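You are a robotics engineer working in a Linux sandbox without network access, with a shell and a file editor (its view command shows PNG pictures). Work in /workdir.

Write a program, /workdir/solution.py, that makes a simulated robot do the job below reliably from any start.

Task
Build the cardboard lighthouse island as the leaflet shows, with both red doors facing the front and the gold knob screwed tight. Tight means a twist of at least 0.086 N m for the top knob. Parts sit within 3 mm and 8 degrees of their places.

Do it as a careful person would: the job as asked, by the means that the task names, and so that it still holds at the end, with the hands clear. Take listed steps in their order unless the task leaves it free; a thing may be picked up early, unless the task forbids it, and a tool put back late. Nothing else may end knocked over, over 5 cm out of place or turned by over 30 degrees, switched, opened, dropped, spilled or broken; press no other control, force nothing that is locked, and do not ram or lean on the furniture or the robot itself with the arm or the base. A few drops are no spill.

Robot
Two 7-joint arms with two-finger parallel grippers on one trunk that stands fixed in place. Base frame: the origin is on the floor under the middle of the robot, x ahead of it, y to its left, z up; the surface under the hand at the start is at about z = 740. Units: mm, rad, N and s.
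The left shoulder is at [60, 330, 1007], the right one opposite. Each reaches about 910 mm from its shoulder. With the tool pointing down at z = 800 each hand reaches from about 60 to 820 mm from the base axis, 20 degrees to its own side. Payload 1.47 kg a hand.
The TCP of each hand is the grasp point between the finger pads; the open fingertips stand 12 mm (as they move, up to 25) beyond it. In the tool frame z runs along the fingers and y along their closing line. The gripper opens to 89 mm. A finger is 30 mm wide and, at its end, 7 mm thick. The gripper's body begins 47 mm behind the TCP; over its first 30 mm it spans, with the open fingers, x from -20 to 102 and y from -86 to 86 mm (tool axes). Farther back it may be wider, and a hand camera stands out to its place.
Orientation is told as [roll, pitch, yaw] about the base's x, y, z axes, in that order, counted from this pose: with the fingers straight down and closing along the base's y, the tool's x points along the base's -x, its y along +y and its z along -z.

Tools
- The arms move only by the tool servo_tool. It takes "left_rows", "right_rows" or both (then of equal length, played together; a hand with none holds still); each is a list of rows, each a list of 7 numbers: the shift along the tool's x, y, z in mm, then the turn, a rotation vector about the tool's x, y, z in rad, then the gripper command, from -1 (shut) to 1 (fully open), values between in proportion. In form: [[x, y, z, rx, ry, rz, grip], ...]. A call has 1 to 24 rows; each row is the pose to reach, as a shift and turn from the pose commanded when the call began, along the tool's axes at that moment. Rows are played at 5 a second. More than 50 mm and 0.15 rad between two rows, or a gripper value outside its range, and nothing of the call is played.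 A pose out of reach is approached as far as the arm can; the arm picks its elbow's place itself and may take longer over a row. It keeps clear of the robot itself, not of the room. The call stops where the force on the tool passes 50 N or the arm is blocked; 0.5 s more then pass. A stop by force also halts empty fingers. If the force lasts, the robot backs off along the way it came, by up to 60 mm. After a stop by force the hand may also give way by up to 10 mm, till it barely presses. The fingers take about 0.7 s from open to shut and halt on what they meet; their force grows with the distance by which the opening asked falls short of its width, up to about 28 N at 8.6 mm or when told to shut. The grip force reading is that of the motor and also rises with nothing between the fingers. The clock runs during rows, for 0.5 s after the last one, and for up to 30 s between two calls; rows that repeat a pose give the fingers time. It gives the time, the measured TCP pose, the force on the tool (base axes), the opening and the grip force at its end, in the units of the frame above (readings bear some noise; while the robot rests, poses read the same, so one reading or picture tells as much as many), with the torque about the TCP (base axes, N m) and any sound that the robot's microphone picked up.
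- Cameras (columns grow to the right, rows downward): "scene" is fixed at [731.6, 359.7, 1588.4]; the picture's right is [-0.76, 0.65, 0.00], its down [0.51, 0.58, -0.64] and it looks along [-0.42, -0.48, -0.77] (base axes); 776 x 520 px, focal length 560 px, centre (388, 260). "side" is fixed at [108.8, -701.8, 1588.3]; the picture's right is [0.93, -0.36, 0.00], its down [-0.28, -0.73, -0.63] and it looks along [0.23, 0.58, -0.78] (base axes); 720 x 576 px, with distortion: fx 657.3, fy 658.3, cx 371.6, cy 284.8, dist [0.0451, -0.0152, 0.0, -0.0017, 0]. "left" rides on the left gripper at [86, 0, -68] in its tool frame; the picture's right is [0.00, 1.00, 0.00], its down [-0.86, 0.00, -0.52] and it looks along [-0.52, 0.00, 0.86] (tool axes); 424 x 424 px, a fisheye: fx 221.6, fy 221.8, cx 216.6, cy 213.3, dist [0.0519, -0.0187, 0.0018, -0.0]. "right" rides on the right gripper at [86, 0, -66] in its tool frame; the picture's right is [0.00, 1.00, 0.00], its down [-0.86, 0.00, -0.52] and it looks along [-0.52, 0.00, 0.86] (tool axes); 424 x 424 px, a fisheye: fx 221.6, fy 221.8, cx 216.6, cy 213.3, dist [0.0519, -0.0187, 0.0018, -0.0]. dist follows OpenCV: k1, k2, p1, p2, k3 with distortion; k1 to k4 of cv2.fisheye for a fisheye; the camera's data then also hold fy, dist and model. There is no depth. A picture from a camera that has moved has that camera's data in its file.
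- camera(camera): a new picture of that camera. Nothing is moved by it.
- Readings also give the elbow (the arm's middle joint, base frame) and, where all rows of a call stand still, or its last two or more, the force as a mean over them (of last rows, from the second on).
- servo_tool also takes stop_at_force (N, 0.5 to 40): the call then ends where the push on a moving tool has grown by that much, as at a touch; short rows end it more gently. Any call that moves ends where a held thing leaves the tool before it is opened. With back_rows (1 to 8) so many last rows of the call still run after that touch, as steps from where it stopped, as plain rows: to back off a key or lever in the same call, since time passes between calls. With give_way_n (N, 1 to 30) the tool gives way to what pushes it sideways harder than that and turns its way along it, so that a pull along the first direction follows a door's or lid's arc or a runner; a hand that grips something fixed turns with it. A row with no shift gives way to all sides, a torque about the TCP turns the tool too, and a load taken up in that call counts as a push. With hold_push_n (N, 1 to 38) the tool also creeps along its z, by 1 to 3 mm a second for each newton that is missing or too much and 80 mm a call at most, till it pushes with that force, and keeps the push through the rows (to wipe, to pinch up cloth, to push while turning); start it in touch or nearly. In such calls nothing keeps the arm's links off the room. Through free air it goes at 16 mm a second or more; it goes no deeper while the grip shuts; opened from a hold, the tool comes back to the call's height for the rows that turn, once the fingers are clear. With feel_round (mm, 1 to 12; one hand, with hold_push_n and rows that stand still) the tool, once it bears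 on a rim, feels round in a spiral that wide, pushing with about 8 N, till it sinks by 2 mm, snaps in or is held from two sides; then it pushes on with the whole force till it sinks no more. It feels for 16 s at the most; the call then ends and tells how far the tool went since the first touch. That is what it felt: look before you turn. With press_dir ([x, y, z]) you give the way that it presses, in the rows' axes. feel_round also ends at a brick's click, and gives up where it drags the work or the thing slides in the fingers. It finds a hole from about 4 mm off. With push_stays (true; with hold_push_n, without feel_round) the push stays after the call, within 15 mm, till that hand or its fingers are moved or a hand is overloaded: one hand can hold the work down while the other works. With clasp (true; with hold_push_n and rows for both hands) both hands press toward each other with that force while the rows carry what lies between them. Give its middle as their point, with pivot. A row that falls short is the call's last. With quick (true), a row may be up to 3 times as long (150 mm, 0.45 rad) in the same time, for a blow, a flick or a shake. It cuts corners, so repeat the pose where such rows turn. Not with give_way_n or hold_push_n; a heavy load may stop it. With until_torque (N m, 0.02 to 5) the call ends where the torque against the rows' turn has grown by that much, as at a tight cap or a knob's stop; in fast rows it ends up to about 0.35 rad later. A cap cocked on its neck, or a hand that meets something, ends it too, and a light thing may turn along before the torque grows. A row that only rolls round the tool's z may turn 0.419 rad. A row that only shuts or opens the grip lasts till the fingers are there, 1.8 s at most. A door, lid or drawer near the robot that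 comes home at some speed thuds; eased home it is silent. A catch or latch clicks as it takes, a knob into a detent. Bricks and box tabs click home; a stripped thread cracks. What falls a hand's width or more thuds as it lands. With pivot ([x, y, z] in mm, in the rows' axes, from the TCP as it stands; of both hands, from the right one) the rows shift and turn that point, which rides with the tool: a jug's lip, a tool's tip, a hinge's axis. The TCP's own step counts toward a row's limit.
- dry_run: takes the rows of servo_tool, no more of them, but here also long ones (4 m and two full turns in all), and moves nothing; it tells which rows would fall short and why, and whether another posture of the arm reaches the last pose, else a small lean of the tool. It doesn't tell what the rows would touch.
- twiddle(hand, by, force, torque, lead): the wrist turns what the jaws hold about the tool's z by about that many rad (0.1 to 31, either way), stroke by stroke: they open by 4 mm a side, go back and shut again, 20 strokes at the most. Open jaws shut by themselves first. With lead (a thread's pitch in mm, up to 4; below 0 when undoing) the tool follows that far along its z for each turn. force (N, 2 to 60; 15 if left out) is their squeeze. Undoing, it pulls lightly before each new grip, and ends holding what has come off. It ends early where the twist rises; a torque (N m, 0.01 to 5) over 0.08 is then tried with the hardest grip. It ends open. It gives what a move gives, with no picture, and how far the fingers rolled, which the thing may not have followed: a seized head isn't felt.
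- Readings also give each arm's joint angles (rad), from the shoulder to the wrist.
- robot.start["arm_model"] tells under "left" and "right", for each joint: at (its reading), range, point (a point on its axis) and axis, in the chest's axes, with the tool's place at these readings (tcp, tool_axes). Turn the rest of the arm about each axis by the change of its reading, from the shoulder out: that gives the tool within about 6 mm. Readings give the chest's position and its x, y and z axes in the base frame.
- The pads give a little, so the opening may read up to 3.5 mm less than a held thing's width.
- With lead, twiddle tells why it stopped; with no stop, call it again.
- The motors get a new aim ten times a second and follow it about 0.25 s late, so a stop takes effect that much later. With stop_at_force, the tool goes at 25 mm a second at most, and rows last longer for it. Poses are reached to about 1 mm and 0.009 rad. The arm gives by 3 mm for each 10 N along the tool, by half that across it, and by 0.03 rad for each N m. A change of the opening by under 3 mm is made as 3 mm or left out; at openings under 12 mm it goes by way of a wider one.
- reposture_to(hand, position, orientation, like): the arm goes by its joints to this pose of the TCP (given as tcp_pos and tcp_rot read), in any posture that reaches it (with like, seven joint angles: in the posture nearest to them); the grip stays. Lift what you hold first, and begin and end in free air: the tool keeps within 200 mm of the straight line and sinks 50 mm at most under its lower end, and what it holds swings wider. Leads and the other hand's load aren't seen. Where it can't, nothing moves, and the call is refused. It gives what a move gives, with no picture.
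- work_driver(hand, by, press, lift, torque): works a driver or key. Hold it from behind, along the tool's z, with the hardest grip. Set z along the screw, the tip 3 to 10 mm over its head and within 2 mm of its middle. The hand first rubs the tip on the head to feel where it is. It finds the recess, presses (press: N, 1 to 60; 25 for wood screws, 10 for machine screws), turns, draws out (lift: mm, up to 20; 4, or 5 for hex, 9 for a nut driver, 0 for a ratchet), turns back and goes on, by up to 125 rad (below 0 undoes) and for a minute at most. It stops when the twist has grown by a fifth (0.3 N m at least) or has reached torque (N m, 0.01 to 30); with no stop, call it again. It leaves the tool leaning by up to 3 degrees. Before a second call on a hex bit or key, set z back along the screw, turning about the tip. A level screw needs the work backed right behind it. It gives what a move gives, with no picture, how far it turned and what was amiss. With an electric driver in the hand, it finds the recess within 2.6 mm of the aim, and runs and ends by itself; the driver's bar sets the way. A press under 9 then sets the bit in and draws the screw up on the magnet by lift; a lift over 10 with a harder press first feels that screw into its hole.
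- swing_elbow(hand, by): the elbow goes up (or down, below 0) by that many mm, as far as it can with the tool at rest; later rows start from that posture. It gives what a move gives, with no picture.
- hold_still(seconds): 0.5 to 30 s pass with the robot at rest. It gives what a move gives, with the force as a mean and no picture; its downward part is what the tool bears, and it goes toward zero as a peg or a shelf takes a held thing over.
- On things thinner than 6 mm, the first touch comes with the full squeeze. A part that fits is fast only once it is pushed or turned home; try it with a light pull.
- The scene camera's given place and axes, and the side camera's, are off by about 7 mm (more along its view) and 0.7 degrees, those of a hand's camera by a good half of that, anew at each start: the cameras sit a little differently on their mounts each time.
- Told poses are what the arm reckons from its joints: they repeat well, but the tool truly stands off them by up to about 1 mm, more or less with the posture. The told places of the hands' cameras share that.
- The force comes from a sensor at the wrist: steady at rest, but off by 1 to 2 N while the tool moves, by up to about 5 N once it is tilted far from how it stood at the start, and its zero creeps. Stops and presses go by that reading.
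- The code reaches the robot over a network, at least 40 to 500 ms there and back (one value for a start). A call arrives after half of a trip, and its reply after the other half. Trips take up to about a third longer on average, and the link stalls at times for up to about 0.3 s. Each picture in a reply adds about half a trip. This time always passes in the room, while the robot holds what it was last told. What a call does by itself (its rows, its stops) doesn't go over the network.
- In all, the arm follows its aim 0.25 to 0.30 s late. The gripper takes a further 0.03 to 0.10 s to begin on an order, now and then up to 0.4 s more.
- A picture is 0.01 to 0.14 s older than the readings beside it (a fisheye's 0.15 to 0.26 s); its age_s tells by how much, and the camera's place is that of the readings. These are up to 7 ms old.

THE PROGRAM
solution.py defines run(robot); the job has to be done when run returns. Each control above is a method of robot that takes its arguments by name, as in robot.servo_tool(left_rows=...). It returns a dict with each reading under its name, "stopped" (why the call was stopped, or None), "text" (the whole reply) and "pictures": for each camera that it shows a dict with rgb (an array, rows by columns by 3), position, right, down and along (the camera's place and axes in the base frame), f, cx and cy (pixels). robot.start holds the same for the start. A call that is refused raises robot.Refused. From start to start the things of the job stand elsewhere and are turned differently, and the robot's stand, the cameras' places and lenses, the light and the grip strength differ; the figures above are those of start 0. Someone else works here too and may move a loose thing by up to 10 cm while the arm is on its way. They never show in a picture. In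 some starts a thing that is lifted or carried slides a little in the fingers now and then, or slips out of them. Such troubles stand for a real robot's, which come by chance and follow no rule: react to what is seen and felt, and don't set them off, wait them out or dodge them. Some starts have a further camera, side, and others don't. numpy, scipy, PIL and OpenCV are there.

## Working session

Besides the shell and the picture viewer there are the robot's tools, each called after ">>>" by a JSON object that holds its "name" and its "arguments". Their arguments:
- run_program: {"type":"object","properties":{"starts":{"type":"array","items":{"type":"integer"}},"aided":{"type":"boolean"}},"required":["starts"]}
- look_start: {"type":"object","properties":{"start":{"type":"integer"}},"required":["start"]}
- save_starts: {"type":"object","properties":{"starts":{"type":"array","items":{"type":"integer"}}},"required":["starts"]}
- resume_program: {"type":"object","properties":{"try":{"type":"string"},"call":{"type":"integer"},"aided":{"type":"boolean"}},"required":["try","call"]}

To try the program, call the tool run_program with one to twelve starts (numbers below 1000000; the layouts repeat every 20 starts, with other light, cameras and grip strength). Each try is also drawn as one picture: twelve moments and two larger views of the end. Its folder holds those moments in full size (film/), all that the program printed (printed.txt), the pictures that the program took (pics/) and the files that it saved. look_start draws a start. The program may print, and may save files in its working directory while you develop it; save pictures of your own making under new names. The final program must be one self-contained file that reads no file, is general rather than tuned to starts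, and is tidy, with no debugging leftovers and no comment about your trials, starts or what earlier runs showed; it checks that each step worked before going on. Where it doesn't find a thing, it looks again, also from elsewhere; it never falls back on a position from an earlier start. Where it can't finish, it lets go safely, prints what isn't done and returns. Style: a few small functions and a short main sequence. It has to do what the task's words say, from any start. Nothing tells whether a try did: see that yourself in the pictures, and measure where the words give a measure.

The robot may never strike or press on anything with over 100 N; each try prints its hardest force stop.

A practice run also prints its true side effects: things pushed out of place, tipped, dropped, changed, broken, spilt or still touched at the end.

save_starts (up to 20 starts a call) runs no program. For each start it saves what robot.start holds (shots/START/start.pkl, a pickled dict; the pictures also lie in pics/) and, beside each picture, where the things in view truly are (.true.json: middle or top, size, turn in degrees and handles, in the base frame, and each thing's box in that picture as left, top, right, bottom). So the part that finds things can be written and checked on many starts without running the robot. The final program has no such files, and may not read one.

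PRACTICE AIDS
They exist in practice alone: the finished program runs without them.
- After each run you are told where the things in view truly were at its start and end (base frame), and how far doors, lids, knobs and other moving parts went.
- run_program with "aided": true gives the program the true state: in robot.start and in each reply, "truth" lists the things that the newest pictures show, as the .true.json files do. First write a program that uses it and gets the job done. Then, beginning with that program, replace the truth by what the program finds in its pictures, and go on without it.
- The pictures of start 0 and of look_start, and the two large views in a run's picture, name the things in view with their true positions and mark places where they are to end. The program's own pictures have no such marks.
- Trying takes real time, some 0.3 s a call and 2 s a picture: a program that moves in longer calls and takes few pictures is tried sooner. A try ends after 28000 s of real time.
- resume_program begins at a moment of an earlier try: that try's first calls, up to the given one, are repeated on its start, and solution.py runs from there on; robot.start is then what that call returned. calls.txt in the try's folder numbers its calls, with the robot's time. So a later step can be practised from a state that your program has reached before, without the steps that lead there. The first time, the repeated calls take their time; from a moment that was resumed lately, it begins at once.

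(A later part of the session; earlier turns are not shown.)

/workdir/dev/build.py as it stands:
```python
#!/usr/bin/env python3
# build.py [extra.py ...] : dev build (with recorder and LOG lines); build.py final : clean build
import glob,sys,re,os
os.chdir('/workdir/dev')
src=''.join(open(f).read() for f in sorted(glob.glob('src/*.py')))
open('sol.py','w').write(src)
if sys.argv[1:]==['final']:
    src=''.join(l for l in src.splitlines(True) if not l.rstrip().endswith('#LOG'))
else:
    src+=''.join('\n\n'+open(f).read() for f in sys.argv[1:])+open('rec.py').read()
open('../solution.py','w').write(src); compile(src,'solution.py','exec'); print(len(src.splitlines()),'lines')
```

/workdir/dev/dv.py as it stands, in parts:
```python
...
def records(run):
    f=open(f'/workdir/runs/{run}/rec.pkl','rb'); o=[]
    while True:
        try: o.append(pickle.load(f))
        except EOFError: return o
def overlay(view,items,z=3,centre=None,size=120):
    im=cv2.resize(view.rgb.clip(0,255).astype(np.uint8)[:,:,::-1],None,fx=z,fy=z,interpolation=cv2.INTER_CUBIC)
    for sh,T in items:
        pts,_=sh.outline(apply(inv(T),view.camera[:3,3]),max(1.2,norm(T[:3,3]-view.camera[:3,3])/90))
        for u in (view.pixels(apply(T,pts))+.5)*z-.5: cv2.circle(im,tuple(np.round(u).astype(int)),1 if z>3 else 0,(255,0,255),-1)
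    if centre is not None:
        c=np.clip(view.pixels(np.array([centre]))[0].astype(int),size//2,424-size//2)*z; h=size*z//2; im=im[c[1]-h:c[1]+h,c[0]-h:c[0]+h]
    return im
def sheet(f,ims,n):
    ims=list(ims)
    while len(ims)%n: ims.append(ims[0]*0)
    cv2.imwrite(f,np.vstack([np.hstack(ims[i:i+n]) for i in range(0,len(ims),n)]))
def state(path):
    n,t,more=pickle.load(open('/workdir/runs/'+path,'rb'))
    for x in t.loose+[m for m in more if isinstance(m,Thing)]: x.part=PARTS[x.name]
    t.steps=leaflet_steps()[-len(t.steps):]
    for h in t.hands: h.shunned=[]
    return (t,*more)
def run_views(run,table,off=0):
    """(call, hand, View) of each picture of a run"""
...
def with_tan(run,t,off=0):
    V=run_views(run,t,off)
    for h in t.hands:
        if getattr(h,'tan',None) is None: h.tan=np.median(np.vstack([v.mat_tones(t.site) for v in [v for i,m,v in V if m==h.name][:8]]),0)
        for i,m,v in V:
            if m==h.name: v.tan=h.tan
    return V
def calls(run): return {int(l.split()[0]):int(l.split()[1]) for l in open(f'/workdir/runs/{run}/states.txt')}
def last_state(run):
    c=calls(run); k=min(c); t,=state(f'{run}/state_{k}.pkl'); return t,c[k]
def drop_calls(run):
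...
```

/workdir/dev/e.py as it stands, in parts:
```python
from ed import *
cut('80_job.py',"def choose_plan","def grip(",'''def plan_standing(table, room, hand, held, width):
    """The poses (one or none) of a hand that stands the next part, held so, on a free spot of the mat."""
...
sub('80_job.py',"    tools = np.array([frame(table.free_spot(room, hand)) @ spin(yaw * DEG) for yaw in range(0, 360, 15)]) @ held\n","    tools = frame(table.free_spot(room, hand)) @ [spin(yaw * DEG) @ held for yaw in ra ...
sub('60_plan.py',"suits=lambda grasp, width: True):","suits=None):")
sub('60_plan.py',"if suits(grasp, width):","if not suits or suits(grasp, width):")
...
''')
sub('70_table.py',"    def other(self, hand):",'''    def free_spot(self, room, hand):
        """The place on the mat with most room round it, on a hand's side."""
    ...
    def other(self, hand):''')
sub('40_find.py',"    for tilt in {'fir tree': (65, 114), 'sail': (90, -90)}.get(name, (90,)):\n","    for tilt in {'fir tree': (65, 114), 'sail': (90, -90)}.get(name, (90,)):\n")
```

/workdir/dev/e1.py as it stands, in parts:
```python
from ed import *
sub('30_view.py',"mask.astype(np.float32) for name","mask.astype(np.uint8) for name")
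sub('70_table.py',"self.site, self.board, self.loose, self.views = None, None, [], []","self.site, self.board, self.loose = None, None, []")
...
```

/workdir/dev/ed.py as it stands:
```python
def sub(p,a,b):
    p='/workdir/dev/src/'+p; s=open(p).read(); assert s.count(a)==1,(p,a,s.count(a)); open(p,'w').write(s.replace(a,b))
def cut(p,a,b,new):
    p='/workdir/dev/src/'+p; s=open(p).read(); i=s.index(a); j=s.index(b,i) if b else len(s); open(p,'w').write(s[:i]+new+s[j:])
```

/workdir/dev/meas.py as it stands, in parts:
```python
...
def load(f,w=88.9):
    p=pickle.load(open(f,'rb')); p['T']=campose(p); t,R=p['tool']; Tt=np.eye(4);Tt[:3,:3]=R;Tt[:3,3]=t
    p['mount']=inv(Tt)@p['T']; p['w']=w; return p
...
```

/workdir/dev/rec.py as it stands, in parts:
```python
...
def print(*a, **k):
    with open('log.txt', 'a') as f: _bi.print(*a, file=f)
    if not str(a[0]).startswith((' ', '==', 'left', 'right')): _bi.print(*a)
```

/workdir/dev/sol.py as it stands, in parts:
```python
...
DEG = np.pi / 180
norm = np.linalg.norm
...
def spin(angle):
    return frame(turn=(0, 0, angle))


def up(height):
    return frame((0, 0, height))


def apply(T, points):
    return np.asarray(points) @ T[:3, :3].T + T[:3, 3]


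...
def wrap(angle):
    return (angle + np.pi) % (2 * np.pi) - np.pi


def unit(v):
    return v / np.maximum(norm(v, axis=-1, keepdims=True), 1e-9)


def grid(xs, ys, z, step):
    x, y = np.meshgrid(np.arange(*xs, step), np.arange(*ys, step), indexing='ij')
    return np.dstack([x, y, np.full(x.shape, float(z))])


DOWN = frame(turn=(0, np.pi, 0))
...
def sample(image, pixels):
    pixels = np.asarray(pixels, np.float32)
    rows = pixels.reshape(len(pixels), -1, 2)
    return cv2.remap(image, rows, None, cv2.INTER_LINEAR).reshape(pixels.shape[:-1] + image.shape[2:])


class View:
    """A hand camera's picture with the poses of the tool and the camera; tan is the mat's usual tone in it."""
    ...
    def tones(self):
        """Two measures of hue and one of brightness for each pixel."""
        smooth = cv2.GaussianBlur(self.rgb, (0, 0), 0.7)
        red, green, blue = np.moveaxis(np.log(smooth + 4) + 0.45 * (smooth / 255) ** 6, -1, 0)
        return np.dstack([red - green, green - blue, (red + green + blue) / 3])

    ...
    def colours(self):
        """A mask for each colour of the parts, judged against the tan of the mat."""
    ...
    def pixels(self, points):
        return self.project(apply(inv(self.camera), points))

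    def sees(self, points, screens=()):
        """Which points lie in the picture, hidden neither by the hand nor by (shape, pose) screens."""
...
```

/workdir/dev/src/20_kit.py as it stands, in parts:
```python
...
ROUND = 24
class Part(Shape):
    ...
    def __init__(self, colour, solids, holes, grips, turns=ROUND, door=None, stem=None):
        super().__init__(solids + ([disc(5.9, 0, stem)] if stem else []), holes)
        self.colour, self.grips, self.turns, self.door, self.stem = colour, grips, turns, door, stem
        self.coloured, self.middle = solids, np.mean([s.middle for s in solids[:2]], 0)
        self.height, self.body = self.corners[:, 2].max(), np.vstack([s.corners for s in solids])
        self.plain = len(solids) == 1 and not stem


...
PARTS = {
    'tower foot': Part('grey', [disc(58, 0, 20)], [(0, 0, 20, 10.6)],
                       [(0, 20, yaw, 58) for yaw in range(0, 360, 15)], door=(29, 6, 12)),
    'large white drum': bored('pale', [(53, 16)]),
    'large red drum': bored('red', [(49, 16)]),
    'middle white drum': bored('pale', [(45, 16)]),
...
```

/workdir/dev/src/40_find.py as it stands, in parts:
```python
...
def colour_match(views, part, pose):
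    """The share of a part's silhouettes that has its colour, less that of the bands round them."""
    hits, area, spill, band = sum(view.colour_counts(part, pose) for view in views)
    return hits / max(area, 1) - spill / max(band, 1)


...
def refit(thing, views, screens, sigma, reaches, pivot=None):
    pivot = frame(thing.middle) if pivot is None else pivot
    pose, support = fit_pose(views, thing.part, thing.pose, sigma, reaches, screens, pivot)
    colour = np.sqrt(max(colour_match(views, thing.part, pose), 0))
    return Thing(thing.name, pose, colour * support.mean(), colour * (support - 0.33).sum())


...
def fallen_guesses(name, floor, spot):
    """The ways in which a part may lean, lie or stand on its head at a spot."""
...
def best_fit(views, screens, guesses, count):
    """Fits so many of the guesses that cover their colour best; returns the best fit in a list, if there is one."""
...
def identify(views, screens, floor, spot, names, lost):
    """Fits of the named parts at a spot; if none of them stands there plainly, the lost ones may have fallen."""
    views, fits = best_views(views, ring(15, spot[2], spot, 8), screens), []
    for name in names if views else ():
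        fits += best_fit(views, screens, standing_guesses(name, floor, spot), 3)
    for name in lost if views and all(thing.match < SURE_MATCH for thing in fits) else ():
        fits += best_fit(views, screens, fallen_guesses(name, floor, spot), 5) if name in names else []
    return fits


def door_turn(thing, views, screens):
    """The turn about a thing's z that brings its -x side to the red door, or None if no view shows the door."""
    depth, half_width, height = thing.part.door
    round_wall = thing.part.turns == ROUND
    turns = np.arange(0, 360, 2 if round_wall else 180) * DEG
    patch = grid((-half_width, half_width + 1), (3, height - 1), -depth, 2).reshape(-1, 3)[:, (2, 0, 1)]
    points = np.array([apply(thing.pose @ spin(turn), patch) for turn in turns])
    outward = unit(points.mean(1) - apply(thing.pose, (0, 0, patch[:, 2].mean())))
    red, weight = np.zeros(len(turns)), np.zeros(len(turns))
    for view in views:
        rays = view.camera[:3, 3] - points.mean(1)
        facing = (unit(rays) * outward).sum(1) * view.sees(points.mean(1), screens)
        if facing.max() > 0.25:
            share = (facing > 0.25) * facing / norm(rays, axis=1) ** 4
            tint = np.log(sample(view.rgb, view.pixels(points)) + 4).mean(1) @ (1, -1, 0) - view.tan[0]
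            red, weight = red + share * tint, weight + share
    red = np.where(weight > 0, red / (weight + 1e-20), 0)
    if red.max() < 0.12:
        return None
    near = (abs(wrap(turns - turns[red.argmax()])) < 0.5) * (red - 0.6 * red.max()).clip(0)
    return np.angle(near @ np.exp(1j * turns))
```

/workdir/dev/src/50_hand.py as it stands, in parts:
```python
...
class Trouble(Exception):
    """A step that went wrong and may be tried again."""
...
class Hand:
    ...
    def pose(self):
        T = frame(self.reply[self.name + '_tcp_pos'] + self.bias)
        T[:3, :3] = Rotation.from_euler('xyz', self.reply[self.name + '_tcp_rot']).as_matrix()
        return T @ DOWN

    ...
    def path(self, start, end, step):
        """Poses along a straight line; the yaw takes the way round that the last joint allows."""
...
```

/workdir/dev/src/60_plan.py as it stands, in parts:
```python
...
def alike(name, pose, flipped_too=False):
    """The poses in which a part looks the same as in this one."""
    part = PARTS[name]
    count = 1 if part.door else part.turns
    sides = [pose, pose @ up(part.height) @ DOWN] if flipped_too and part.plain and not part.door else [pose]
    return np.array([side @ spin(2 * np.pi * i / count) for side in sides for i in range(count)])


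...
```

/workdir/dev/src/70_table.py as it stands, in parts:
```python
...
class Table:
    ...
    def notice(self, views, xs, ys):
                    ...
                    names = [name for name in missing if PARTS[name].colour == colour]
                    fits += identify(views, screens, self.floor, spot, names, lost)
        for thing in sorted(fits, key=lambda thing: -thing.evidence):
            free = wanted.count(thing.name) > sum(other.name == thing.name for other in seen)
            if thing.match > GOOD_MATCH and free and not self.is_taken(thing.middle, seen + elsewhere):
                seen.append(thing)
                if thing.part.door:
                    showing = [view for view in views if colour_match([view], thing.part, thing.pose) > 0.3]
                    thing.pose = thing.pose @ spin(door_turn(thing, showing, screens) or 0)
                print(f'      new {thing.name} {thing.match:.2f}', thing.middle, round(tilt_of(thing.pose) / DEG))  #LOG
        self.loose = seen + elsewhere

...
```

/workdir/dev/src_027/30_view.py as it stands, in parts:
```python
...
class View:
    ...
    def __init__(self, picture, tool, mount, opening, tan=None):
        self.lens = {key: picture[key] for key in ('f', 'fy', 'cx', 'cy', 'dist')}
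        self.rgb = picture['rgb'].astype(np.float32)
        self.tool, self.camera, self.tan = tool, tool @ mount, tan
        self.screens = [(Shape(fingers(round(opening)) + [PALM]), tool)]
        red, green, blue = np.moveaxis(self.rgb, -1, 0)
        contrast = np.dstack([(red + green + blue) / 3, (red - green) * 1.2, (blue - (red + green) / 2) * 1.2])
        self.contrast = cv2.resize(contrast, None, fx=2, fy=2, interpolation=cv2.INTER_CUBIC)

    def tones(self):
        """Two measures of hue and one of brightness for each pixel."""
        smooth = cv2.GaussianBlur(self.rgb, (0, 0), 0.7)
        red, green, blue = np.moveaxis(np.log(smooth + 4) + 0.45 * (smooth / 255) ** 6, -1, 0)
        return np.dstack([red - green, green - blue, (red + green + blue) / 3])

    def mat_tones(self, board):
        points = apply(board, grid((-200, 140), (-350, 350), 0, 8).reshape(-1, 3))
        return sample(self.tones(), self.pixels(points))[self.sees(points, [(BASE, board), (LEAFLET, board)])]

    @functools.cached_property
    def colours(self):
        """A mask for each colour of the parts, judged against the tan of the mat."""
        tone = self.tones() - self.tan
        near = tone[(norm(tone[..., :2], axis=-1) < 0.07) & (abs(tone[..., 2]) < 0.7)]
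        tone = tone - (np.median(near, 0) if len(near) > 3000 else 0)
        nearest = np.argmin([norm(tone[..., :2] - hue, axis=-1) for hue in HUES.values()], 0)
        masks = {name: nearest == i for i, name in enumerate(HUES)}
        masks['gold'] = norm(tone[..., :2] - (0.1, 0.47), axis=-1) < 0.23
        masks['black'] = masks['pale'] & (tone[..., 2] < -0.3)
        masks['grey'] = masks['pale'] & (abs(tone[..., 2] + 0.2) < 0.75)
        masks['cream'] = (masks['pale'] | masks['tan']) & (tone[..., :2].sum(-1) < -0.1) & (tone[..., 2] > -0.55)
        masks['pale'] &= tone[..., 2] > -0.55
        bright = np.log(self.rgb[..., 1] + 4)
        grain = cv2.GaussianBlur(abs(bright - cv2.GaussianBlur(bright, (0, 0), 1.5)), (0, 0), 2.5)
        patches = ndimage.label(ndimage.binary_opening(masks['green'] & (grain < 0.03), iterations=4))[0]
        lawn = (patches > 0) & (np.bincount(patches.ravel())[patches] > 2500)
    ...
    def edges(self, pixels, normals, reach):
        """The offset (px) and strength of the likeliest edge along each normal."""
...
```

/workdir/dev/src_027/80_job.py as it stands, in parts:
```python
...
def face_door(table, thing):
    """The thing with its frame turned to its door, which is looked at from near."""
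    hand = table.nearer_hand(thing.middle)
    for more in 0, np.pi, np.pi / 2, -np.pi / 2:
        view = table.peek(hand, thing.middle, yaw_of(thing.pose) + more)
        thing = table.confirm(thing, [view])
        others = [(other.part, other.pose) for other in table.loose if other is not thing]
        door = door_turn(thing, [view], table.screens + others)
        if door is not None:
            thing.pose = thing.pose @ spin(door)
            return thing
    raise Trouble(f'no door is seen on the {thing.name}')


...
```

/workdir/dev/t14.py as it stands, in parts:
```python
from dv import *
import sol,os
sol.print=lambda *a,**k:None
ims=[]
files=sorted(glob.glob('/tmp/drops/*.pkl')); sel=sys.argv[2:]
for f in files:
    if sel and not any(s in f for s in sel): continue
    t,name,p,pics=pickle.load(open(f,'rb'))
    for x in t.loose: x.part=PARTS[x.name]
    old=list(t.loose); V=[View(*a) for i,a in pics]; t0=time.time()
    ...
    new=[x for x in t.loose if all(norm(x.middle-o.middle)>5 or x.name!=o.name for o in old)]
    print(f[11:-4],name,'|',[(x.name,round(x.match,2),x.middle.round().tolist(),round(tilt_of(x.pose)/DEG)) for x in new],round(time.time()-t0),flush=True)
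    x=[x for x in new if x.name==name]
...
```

View /workdir/v/a.png

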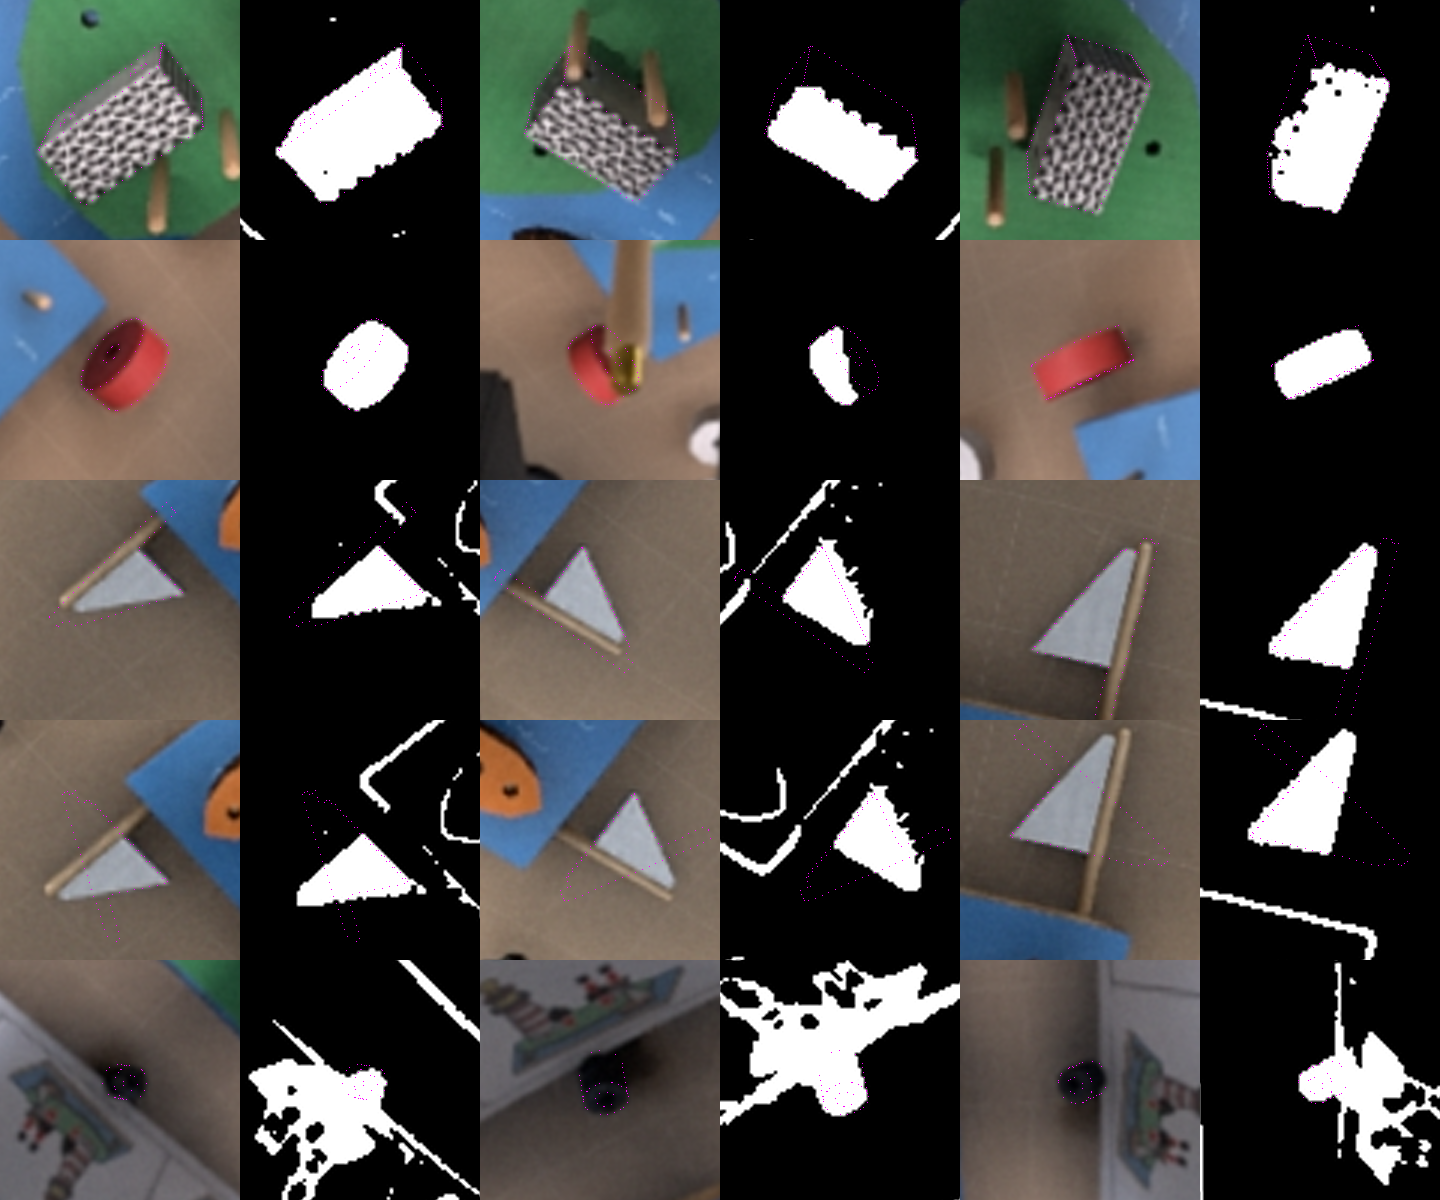

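```bash
cd /workdir/dev; python3 - <<'E'
from ed import *
sub('40_find.py','''        fits += best_fit(views, screens, fallen_guesses(name, floor, spot), 5) if name in names else []
    return fits''','''        for rough in best_fit(views, screens, fallen_guesses(name, floor, spot), 3) if name in names else ():
            fits += [rough] + best_fit(views, screens, fallen_guesses(name, floor, rough.middle), 12)
    return fits''')
E
python3 build.py; sed -i 's/round(x.match,2),x.middle/float(round(x.match,2)),x.middle/' t14.py; python3 t14.py a 68_783 74_176 77_469 71_641 67_457 61_671 63_366 63_94 61_373 68_311| cut -c10-250; grep -A25 "DROP gold" ../runs/027_start61/log.txt | grep -v "again\|board\|seated" | head -8;  grep -A75 "DROP gallery" ../runs/027_start68/log.txt | grep -v "again\|board\|seated" | cut -c1-150
```

```text
1709 lines
61_373 gold knob | [('buoy', 0.31, [470.0, -166.0, 760.0], 0), ('sail', 0.26, [622.0, -25.0, 829.0], 1)] 3
61_671 fir tree | [('fir tree', 0.56, [640.0, -256.0, 763.0], 114)] 9
63_366 gold knob | [('gold knob', 0.77, [450.0, 0.0, 791.0], 72)] 2
63_94 large white drum | [('large white drum', 0.41, [488.0, 199.0, 762.0], 11)] 2
67_457 fir tree | [('fir tree', 0.37, [524.0, -126.0, 798.0], 26)] 9
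68_311 gallery disc | [('gallery disc', 0.64, [441.0, 129.0, 772.0], 46)] 2
68_783 cottage | [('cottage', 0.57, [496.0, -48.0, 798.0], 90)] 3
71_641 chimney pot | [('chimney pot', 0.41, [611.0, 106.0, 761.0], 32)] 2
74_176 middle red drum | [('middle red drum', 0.74, [490.0, 95.0, 769.0], 92)] 2
77_469 sail | [('sail', 0.49, [460.0, -170.0, 762.0], 69)] 6
Trouble with the gold knob: the gold knob slipped out.
      new buoy 0.30 [ 470.43 -166.04  759.95] 0
      new buoy 0.67 [ 425.69 -151.72  759.95] 0
      new gold knob 0.59 [ 473.76 -161.35  760.46] 80
      new gold knob 0.40 [ 474.11 -162.12  760.6 ] 78
   plan None right cost 4.3 match 0.40 lean 35 wound 163 [ 4.  0. 37.] [ 474.1 -162.1  760.6] tilt 78
      grip 24.5 23.2 18.8 [0.5, 0.1, -0.1]
      held 0.50/0.57 [ -1.5   0.9  -0.7   0.2 -13.9  -0.2] 23.2
Trouble with the gallery disc: the gallery disc slipped out.
      new tower roof 0.45 [412.45 319.06 755.61] 0
      new chimney pot 0.39 [ 287.33 -127.22  756.61] 0
Trouble with the gallery disc: the gallery disc is nowhere to be seen.
      new chimney pot 0.38 [ 287.13 -127.53  756.61] 0
Trouble with the gallery disc: the gallery disc is nowhere to be seen.
      new chimney pot 0.40 [ 287.27 -127.08  756.61] 0
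      new gallery disc 0.27 [440.92 122.6  775.45] 32
   plan None left cost 1.8 match 0.34 lean 28 wound 238 [-2.  0. 26.] [443.1 126.5 775.1] tilt 34
      grip 52 48.0 0.0 [0.6, -0.1, 0.2]
Trouble with the gallery disc: the fingers did not close on the gallery disc.
   plan None left cost 1.3 match 0.41 lean 30 wound 62 [ 2.  0. 23.] [441.6 130.5 774.7] tilt 36
      grip 52 50.8 18.6 [0.3, -0.3, -0.1]
      held 0.27/0.34 [-0.2  1.5  0.1 -0.2  6.8  0. ] 50.4
      held 0.45/0.45 [-0.   0.3 -0.  -0.1 -0.4  0. ] 50.4
```

```bash
cd /workdir/dev; cat > t16.py <<'E'
from dv import *
run='027_start62'; t,n=last_state(run); d=drop_calls(run)[-1]; V=[(i,h,v) for i,h,v in run_views(run,t) if i>d]
R=[r for r in records(run) if not isinstance(r[2],str)]
print([ (i,l) for i in range(d-1,d+8) if R[i][0]!='camera' for l in R[i][2]['text'].splitlines() if 'heard' in l])
ims=[]
for i,h,v in V[:3]+V[4:20:2]:
    im=overlay(v,[],z=1); cv2.putText(im,f'{i}',(5,20),0,.6,(0,255,255),2); ims.append(im)
t,name,p,pics=pickle.load(open('/tmp/drops/027_start61_373.pkl','rb')); W=[View(*a) for i,a in pics][:3]
c=np.array([474,-162,760.]); q=[]
for v in W[:2]:
    q.append(overlay(v,[],z=4,centre=c,size=53)[:212,:212]); m=View.__new__(View); m.__dict__.update(v.__dict__); m.rgb=np.dstack([v.colours[k]*255. for k in('gold','yellow','orange')]); q.append(overlay(m,[],z=4,centre=c,size=53)[:212,:212])
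    u=v.pixels(c[None])[0].astype(int); print((v.tones()-v.tan)[u[1]-1:u[1]+2,u[0]].round(2))
ims.append(np.vstack([np.hstack(q[:2]),np.hstack(q[2:])]))
sheet('/workdir/v/a.png',ims,4)
E
python3 t16.py
```

```text
[(337, 'heard: thud')]
[[ 0.06  0.53 -0.46]
 [ 0.06  0.48 -0.41]
 [ 0.06  0.49 -0.41]]
[[ 0.02  0.35 -0.25]
 [ 0.01  0.36 -0.26]
 [ 0.02  0.41 -0.36]]
```

View /workdir/v/a.png

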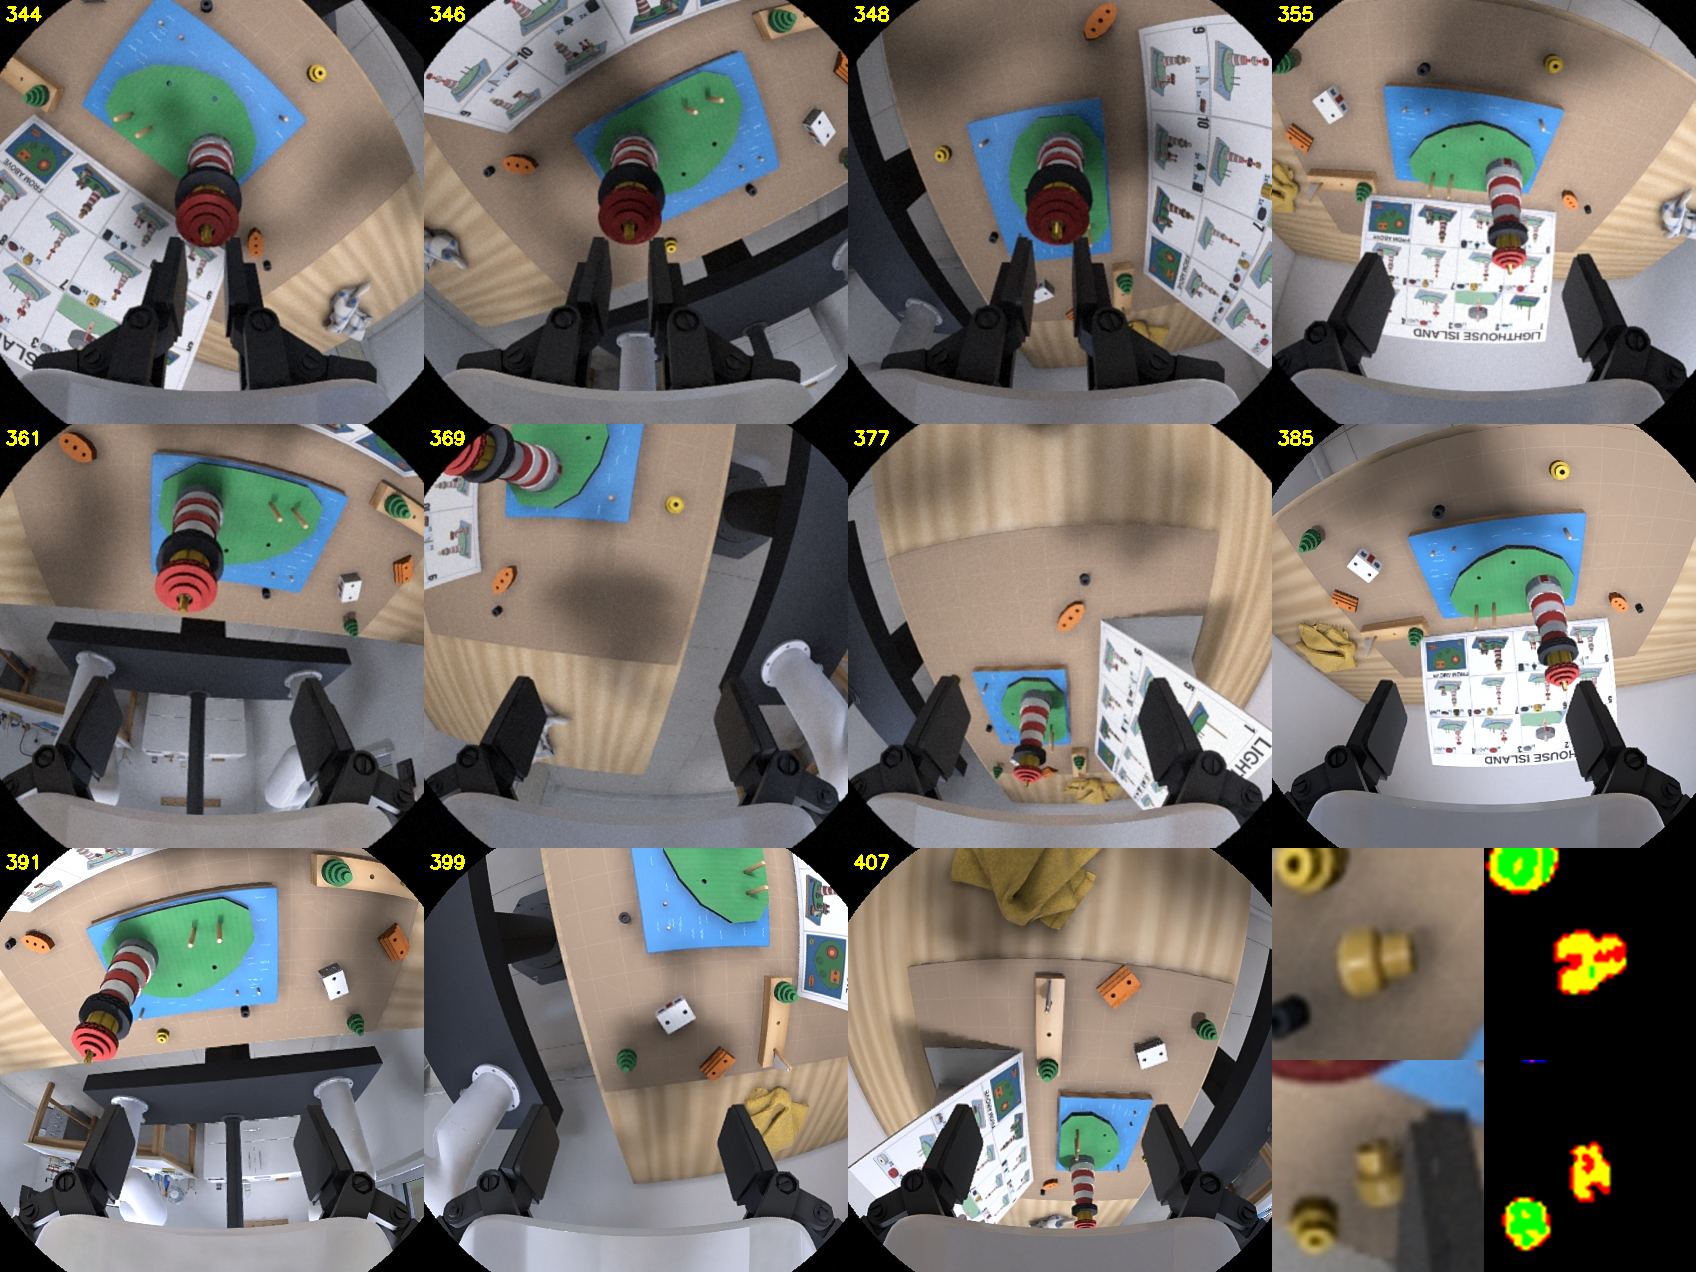

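```bash
cd /workdir/dev; python3 - <<'E'
from ed import *
cut('40_find.py','def door_turn',None,'''def wall_redness(part, pose, turns, views, screens):
    """How red a part's wall is where its door would be, for each of the turns about z from a pose."""
    depth, half_width, height = part.door
    patch = grid((-half_width, half_width + 1), (3, height - 1), -depth, 2).reshape(-1, 3)[:, (2, 0, 1)]
    points = np.array([apply(pose @ spin(turn), patch) for turn in turns])
    outward = unit(points.mean(1) - apply(pose, (0, 0, patch[:, 2].mean())))
    red, weight = np.zeros(len(turns)), np.zeros(len(turns))
    for view in views:
        rays = view.camera[:3, 3] - points.mean(1)
        facing = (unit(rays) * outward).sum(1) * view.sees(points.mean(1), screens)
        share = (facing > 0.25) * facing / norm(rays, axis=1) ** 4
        tint = np.log(sample(view.rgb, view.pixels(points)) + 4).mean(1) @ (1, -1, 0) - view.tan[0]
        red, weight = red + share * tint, weight + share
    return red / (weight + 1e-20)


def door_pose(thing, views, screens):
    """A thing's pose turned, if need be upside down, so that the door is on its -x side; None if no view shows it."""
    turns = np.arange(0, 360, 2 if thing.part.turns == ROUND else 180) * DEG
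    poses = thing.pose, thing.pose @ thing.part.flip
    reds = [wall_redness(thing.part, pose, turns, views, screens) for pose in poses]
    flipped = int(reds[1].max() > max(2 * reds[0].max(), 0.2))
    print('      red', round(reds[0].max(), 2), round(reds[1].max(), 2))  #LOG
    red = reds[flipped]
    near = (abs(wrap(turns - turns[red.argmax()])) < 0.5) * (red - 0.6 * red.max()).clip(0)
    return poses[flipped] @ spin(np.angle(near @ np.exp(1j * turns))) if red.max() > 0.12 else None
''')
sub('20_kit.py','''        self.plain = len(solids) == 1 and not stem''','''        self.plain, self.flip = len(solids) == 1 and not stem, up(self.height) @ DOWN''')
sub('60_plan.py','pose @ up(part.height) @ DOWN]','pose @ part.flip]')
sub('70_table.py','''                    thing.pose = thing.pose @ spin(door_turn(thing, showing, screens) or 0)
''','''                    turned = door_pose(thing, showing, screens)
                    thing.pose = thing.pose if turned is None else turned
''')
sub('80_job.py','''        door = door_turn(thing, [view], table.screens + others)
        if door is not None:
            thing.pose = thing.pose @ spin(door)
            return thing
    raise Trouble(f'no door is seen on the {thing.name}')
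''','''        turned = door_pose(thing, [view], table.screens + others)
        if turned is not None:
            thing.pose = turned
            return thing, True
    return thing, False
''')
E
python3 build.py; cat > t17.py <<'E'
from dv import *
import os,sol
out=[]
sol.print=lambda *a,**k: out.append(a[1:]) if a[0].strip()=='red' else None
for run in sorted(os.listdir('/workdir/runs')):
    if run[:3] not in('025','027') or not os.path.exists(f'/workdir/runs/{run}/states.txt'): continue
    C=calls(run); V=None
    for k,name in ((20,'tower foot'),(7,'cottage')):
        if k not in C: continue
        t,=state(f'{run}/state_{k}.pkl'); V=with_tan(run,t)
        th=[x for x in t.loose if x.name==name]
        if not th: continue
        th=th[0]; v=[v for i,h,v in V if i>C[k]][0]
        a=refit(th,[v],t.screens,[2,2,.02,.002,.002,.05],(4,3,2,1.5)); out.clear(); door_pose(a,[v],t.screens)
        sv=[v for i,h,v in V[:16] if colour_match([v],th.part,th.pose)>.3]; door_pose(th,sv,t.screens)
        print(run,name,round(a.match,2),np.array(out,float).ravel())
E
python3 t17.py
```

```text
1715 linesbash:  8912 Killed                     python3 t17.py
```

```bash
cd /workdir/dev; python3 - <<'E'
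from ed import *
cut('30_view.py','''        red, green, blue = np.moveaxis(self.rgb, -1, 0)
        contrast''','    def tones','''
    @functools.cached_property
    def contrast(self):
        """Brightness and two colour differences at twice the size, for finding edges."""
        red, green, blue = np.moveaxis(self.rgb, -1, 0)
        contrast = np.dstack([(red + green + blue) / 3, (red - green) * 1.2, (blue - (red + green) / 2) * 1.2])
        return cv2.resize(contrast, None, fx=2, fy=2, interpolation=cv2.INTER_CUBIC)

''')
E
python3 build.py; python3 t17.py
```

```text
1719 lines
025_start41 tower foot 0.64 [0.42 0.31 0.24 0.19]
025_start44 tower foot 0.7 [0.56 0.4  0.31 0.1 ]
025_start44 cottage 0.66 [ 0.54  0.24  0.19 -0.01]
025_start45 tower foot 0.83 [0.59 0.42 0.1  0.12]
025_start45 cottage 0.54 [0.67 0.35 0.43 0.27]
025_start50 tower foot 0.76 [0.54 0.4  0.39 0.25]
025_start50 cottage 0.0 [0.   0.   0.19 0.09]
025_start51 tower foot 0.78 [0.42 0.28 0.2  0.05]
025_start51 cottage 0.74 [0.59 0.29 0.34 0.19]
025_start53 tower foot 0.67 [0.51 0.35 0.44 0.25]
025_start53 cottage 0.59 [ 0.54  0.21  0.17 -0.03]
025_start55 tower foot 0.65 [0.52 0.4  0.39 0.21]
025_start56 tower foot 0.52 [0.47 0.34 0.26 0.19]
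025_start56 cottage 0.58 [ 0.6   0.27  0.26 -0.  ]
027_start61 tower foot 0.64 [0.51 0.36 0.34 0.15]
027_start61 cottage 0.77 [0.54 0.25 0.41 0.17]
027_start62 tower foot 0.79 [0.45 0.38 0.34 0.28]
027_start63 tower foot 0.73 [0.56 0.43 0.32 0.31]
027_start64 tower foot 0.72 [0.57 0.39 0.47 0.17]
027_start66 tower foot 0.0 [0.   0.   0.31 0.26]
027_start67 tower foot 0.73 [0.55 0.38 0.27 0.12]
027_start67 cottage 0.74 [0.52 0.26 0.34 0.2 ]
027_start68 tower foot 0.61 [0.53 0.38 0.4  0.24]
027_start68 cottage 0.67 [0.62 0.35 0.36 0.19]
027_start69 tower foot 0.76 [0.56 0.42 0.13 0.09]
027_start69 cottage 0.76 [0.56 0.26 0.38 0.17]
027_start71 tower foot 0.51 [0.5  0.32 0.13 0.12]
027_start71 cottage 0.59 [0.62 0.34 0.41 0.18]
027_start74 tower foot 0.69 [0.47 0.31 0.21 0.21]
027_start77 tower foot 0.73 [0.58 0.38 0.29 0.17]
027_start77 cottage 0.55 [0.54 0.25 0.15 0.02]
```

```bash
cd /workdir/dev; cat > t17.py <<'E'
from dv import *
import os,sol
sol.print=lambda *a,**k: None
P={'tower foot':[], 'cottage':[]}; ims=[]
for run in sorted(os.listdir('/workdir/runs')):
    if run[:3] not in('027',) or not os.path.exists(f'/workdir/runs/{run}/states.txt'): continue
    C=calls(run); V=None
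    for k,name in ((20,'tower foot'),(7,'cottage')):
        if k not in C: continue
        t,=state(f'{run}/state_{k}.pkl'); V=with_tan(run,t)
        th=[x for x in t.loose if x.name==name]
        if not th: continue
        th=th[0]; v=[v for i,h,v in V if i>C[k]][0]
        a=refit(th,[v],t.screens,[2,2,.02,.002,.002,.05],(4,3,2,1.5)); p=door_pose(a,[v],t.screens)
        if p is None: continue
        pts=np.array([[(-a.part.door[0],y,z) for y in (-2,0,2)] for z in np.arange(-2,a.part.height+3,1.)])
        P[name].append((np.log(sample(v.rgb,v.pixels(apply(p,pts)))+4).mean(1)@(1,-1,0)-v.tan[0]))
        ims.append(overlay(v,[],z=4,centre=apply(p,(-a.part.door[0],0,10)),size=60))
for n in P: print(n); print(np.arange(-2,PARTS[n].height+3)); print((np.array(P[n])*100).round().astype(int))
sheet('/workdir/v/a.png',ims,6)
E
python3 t17.py
```

```text
tower foot
[-2. -1.  0.  1.  2.  3.  4.  5.  6.  7.  8.  9. 10. 11. 12. 13. 14. 15. 16. 17. 18. 19. 20. 21. 22.]
[[  2   6  14  28  49  60  66  66  65  65  66  66  66  66  67  65  55  35  10  -2 -10 -15 -18 -19 -20]
 [  0   2   7  16  33  48  60  56  55  58  58  58  60  63  66  67  56  36  16   5  -4 -12 -17 -18 -18]
 [  1   5  17  36  55  62  64  63  65  68  70  66  65  68  71  70  72  58  23   2  -8 -14 -17 -18 -18]
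 [  4  12  28  47  62  72  76  77  78  75  73  72  73  76  79  77  66  41  17  -4 -11 -17 -22 -23 -24]
 [  3  11  23  40  58  65  67  67  69  70  72  73  74  74  74  72  65  33  11  -4 -12 -16 -20 -22 -22]
 [  1   4  10  21  39  55  68  68  68  70  71  72  72  70  68  63  52  36  15   2  -6 -11 -14 -17 -20]
 [ -2   2  11  26  48  65  74  76  75  75  76  76  75  75  75  75  67  43  16   0  -9 -14 -18 -20 -21]
 [  2   6  15  25  37  49  58  58  61  67  68  69  72  70  67  57  43  27  14   3  -4  -9 -13 -16 -18]
 [  3   8  16  27  41  51  58  61  63  64  65  66  66  67  65  60  43  23   6  -6 -12 -16 -19 -19 -20]
 [  2  12  26  44  59  71  73  74  75  77  78  76  75  74  74  75  57  31   8  -4 -12 -17 -20 -21 -23]]
cottage
[-2. -1.  0.  1.  2.  3.  4.  5.  6.  7.  8.  9. 10. 11. 12. 13. 14. 15. 16. 17. 18. 19. 20. 21. 22. 23. 24. 25. 26.]
[[ 11  24  39  53  60  68  74  75  75  74  72  71  70  71  72  73  70  70  65  45  12  -5 -13 -16 -17 -19 -20 -21 -21]
 [  3  10  26  43  59  62  65  67  68  68  67  63  63  66  66  65  64  63  64  45  14  -4 -12 -14 -15 -17 -19 -20 -21]
 [ -3  -1   8  24  50  69  78  80  81  80  80  80  81  81  83  84  83  84  85  71  32   6  -6 -11 -13 -13 -17 -18 -19]
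 [  1   8  29  58  69  72  71  69  66  66  72  72  72  72  69  70  72  73  66  38  12  -3 -10 -13 -14 -15 -18 -20 -21]
 [  2   5  16  33  61  74  81  81  80  80  80  79  79  80  82  84  85  84  79  57  22   3  -7 -11 -12 -13 -15 -17 -17]
 [  4  10  20  35  51  64  68  70  71  71  72  74  74  74  73  75  75  73  68  38  13  -2 -11 -14 -16 -17 -17 -17 -18]]
```

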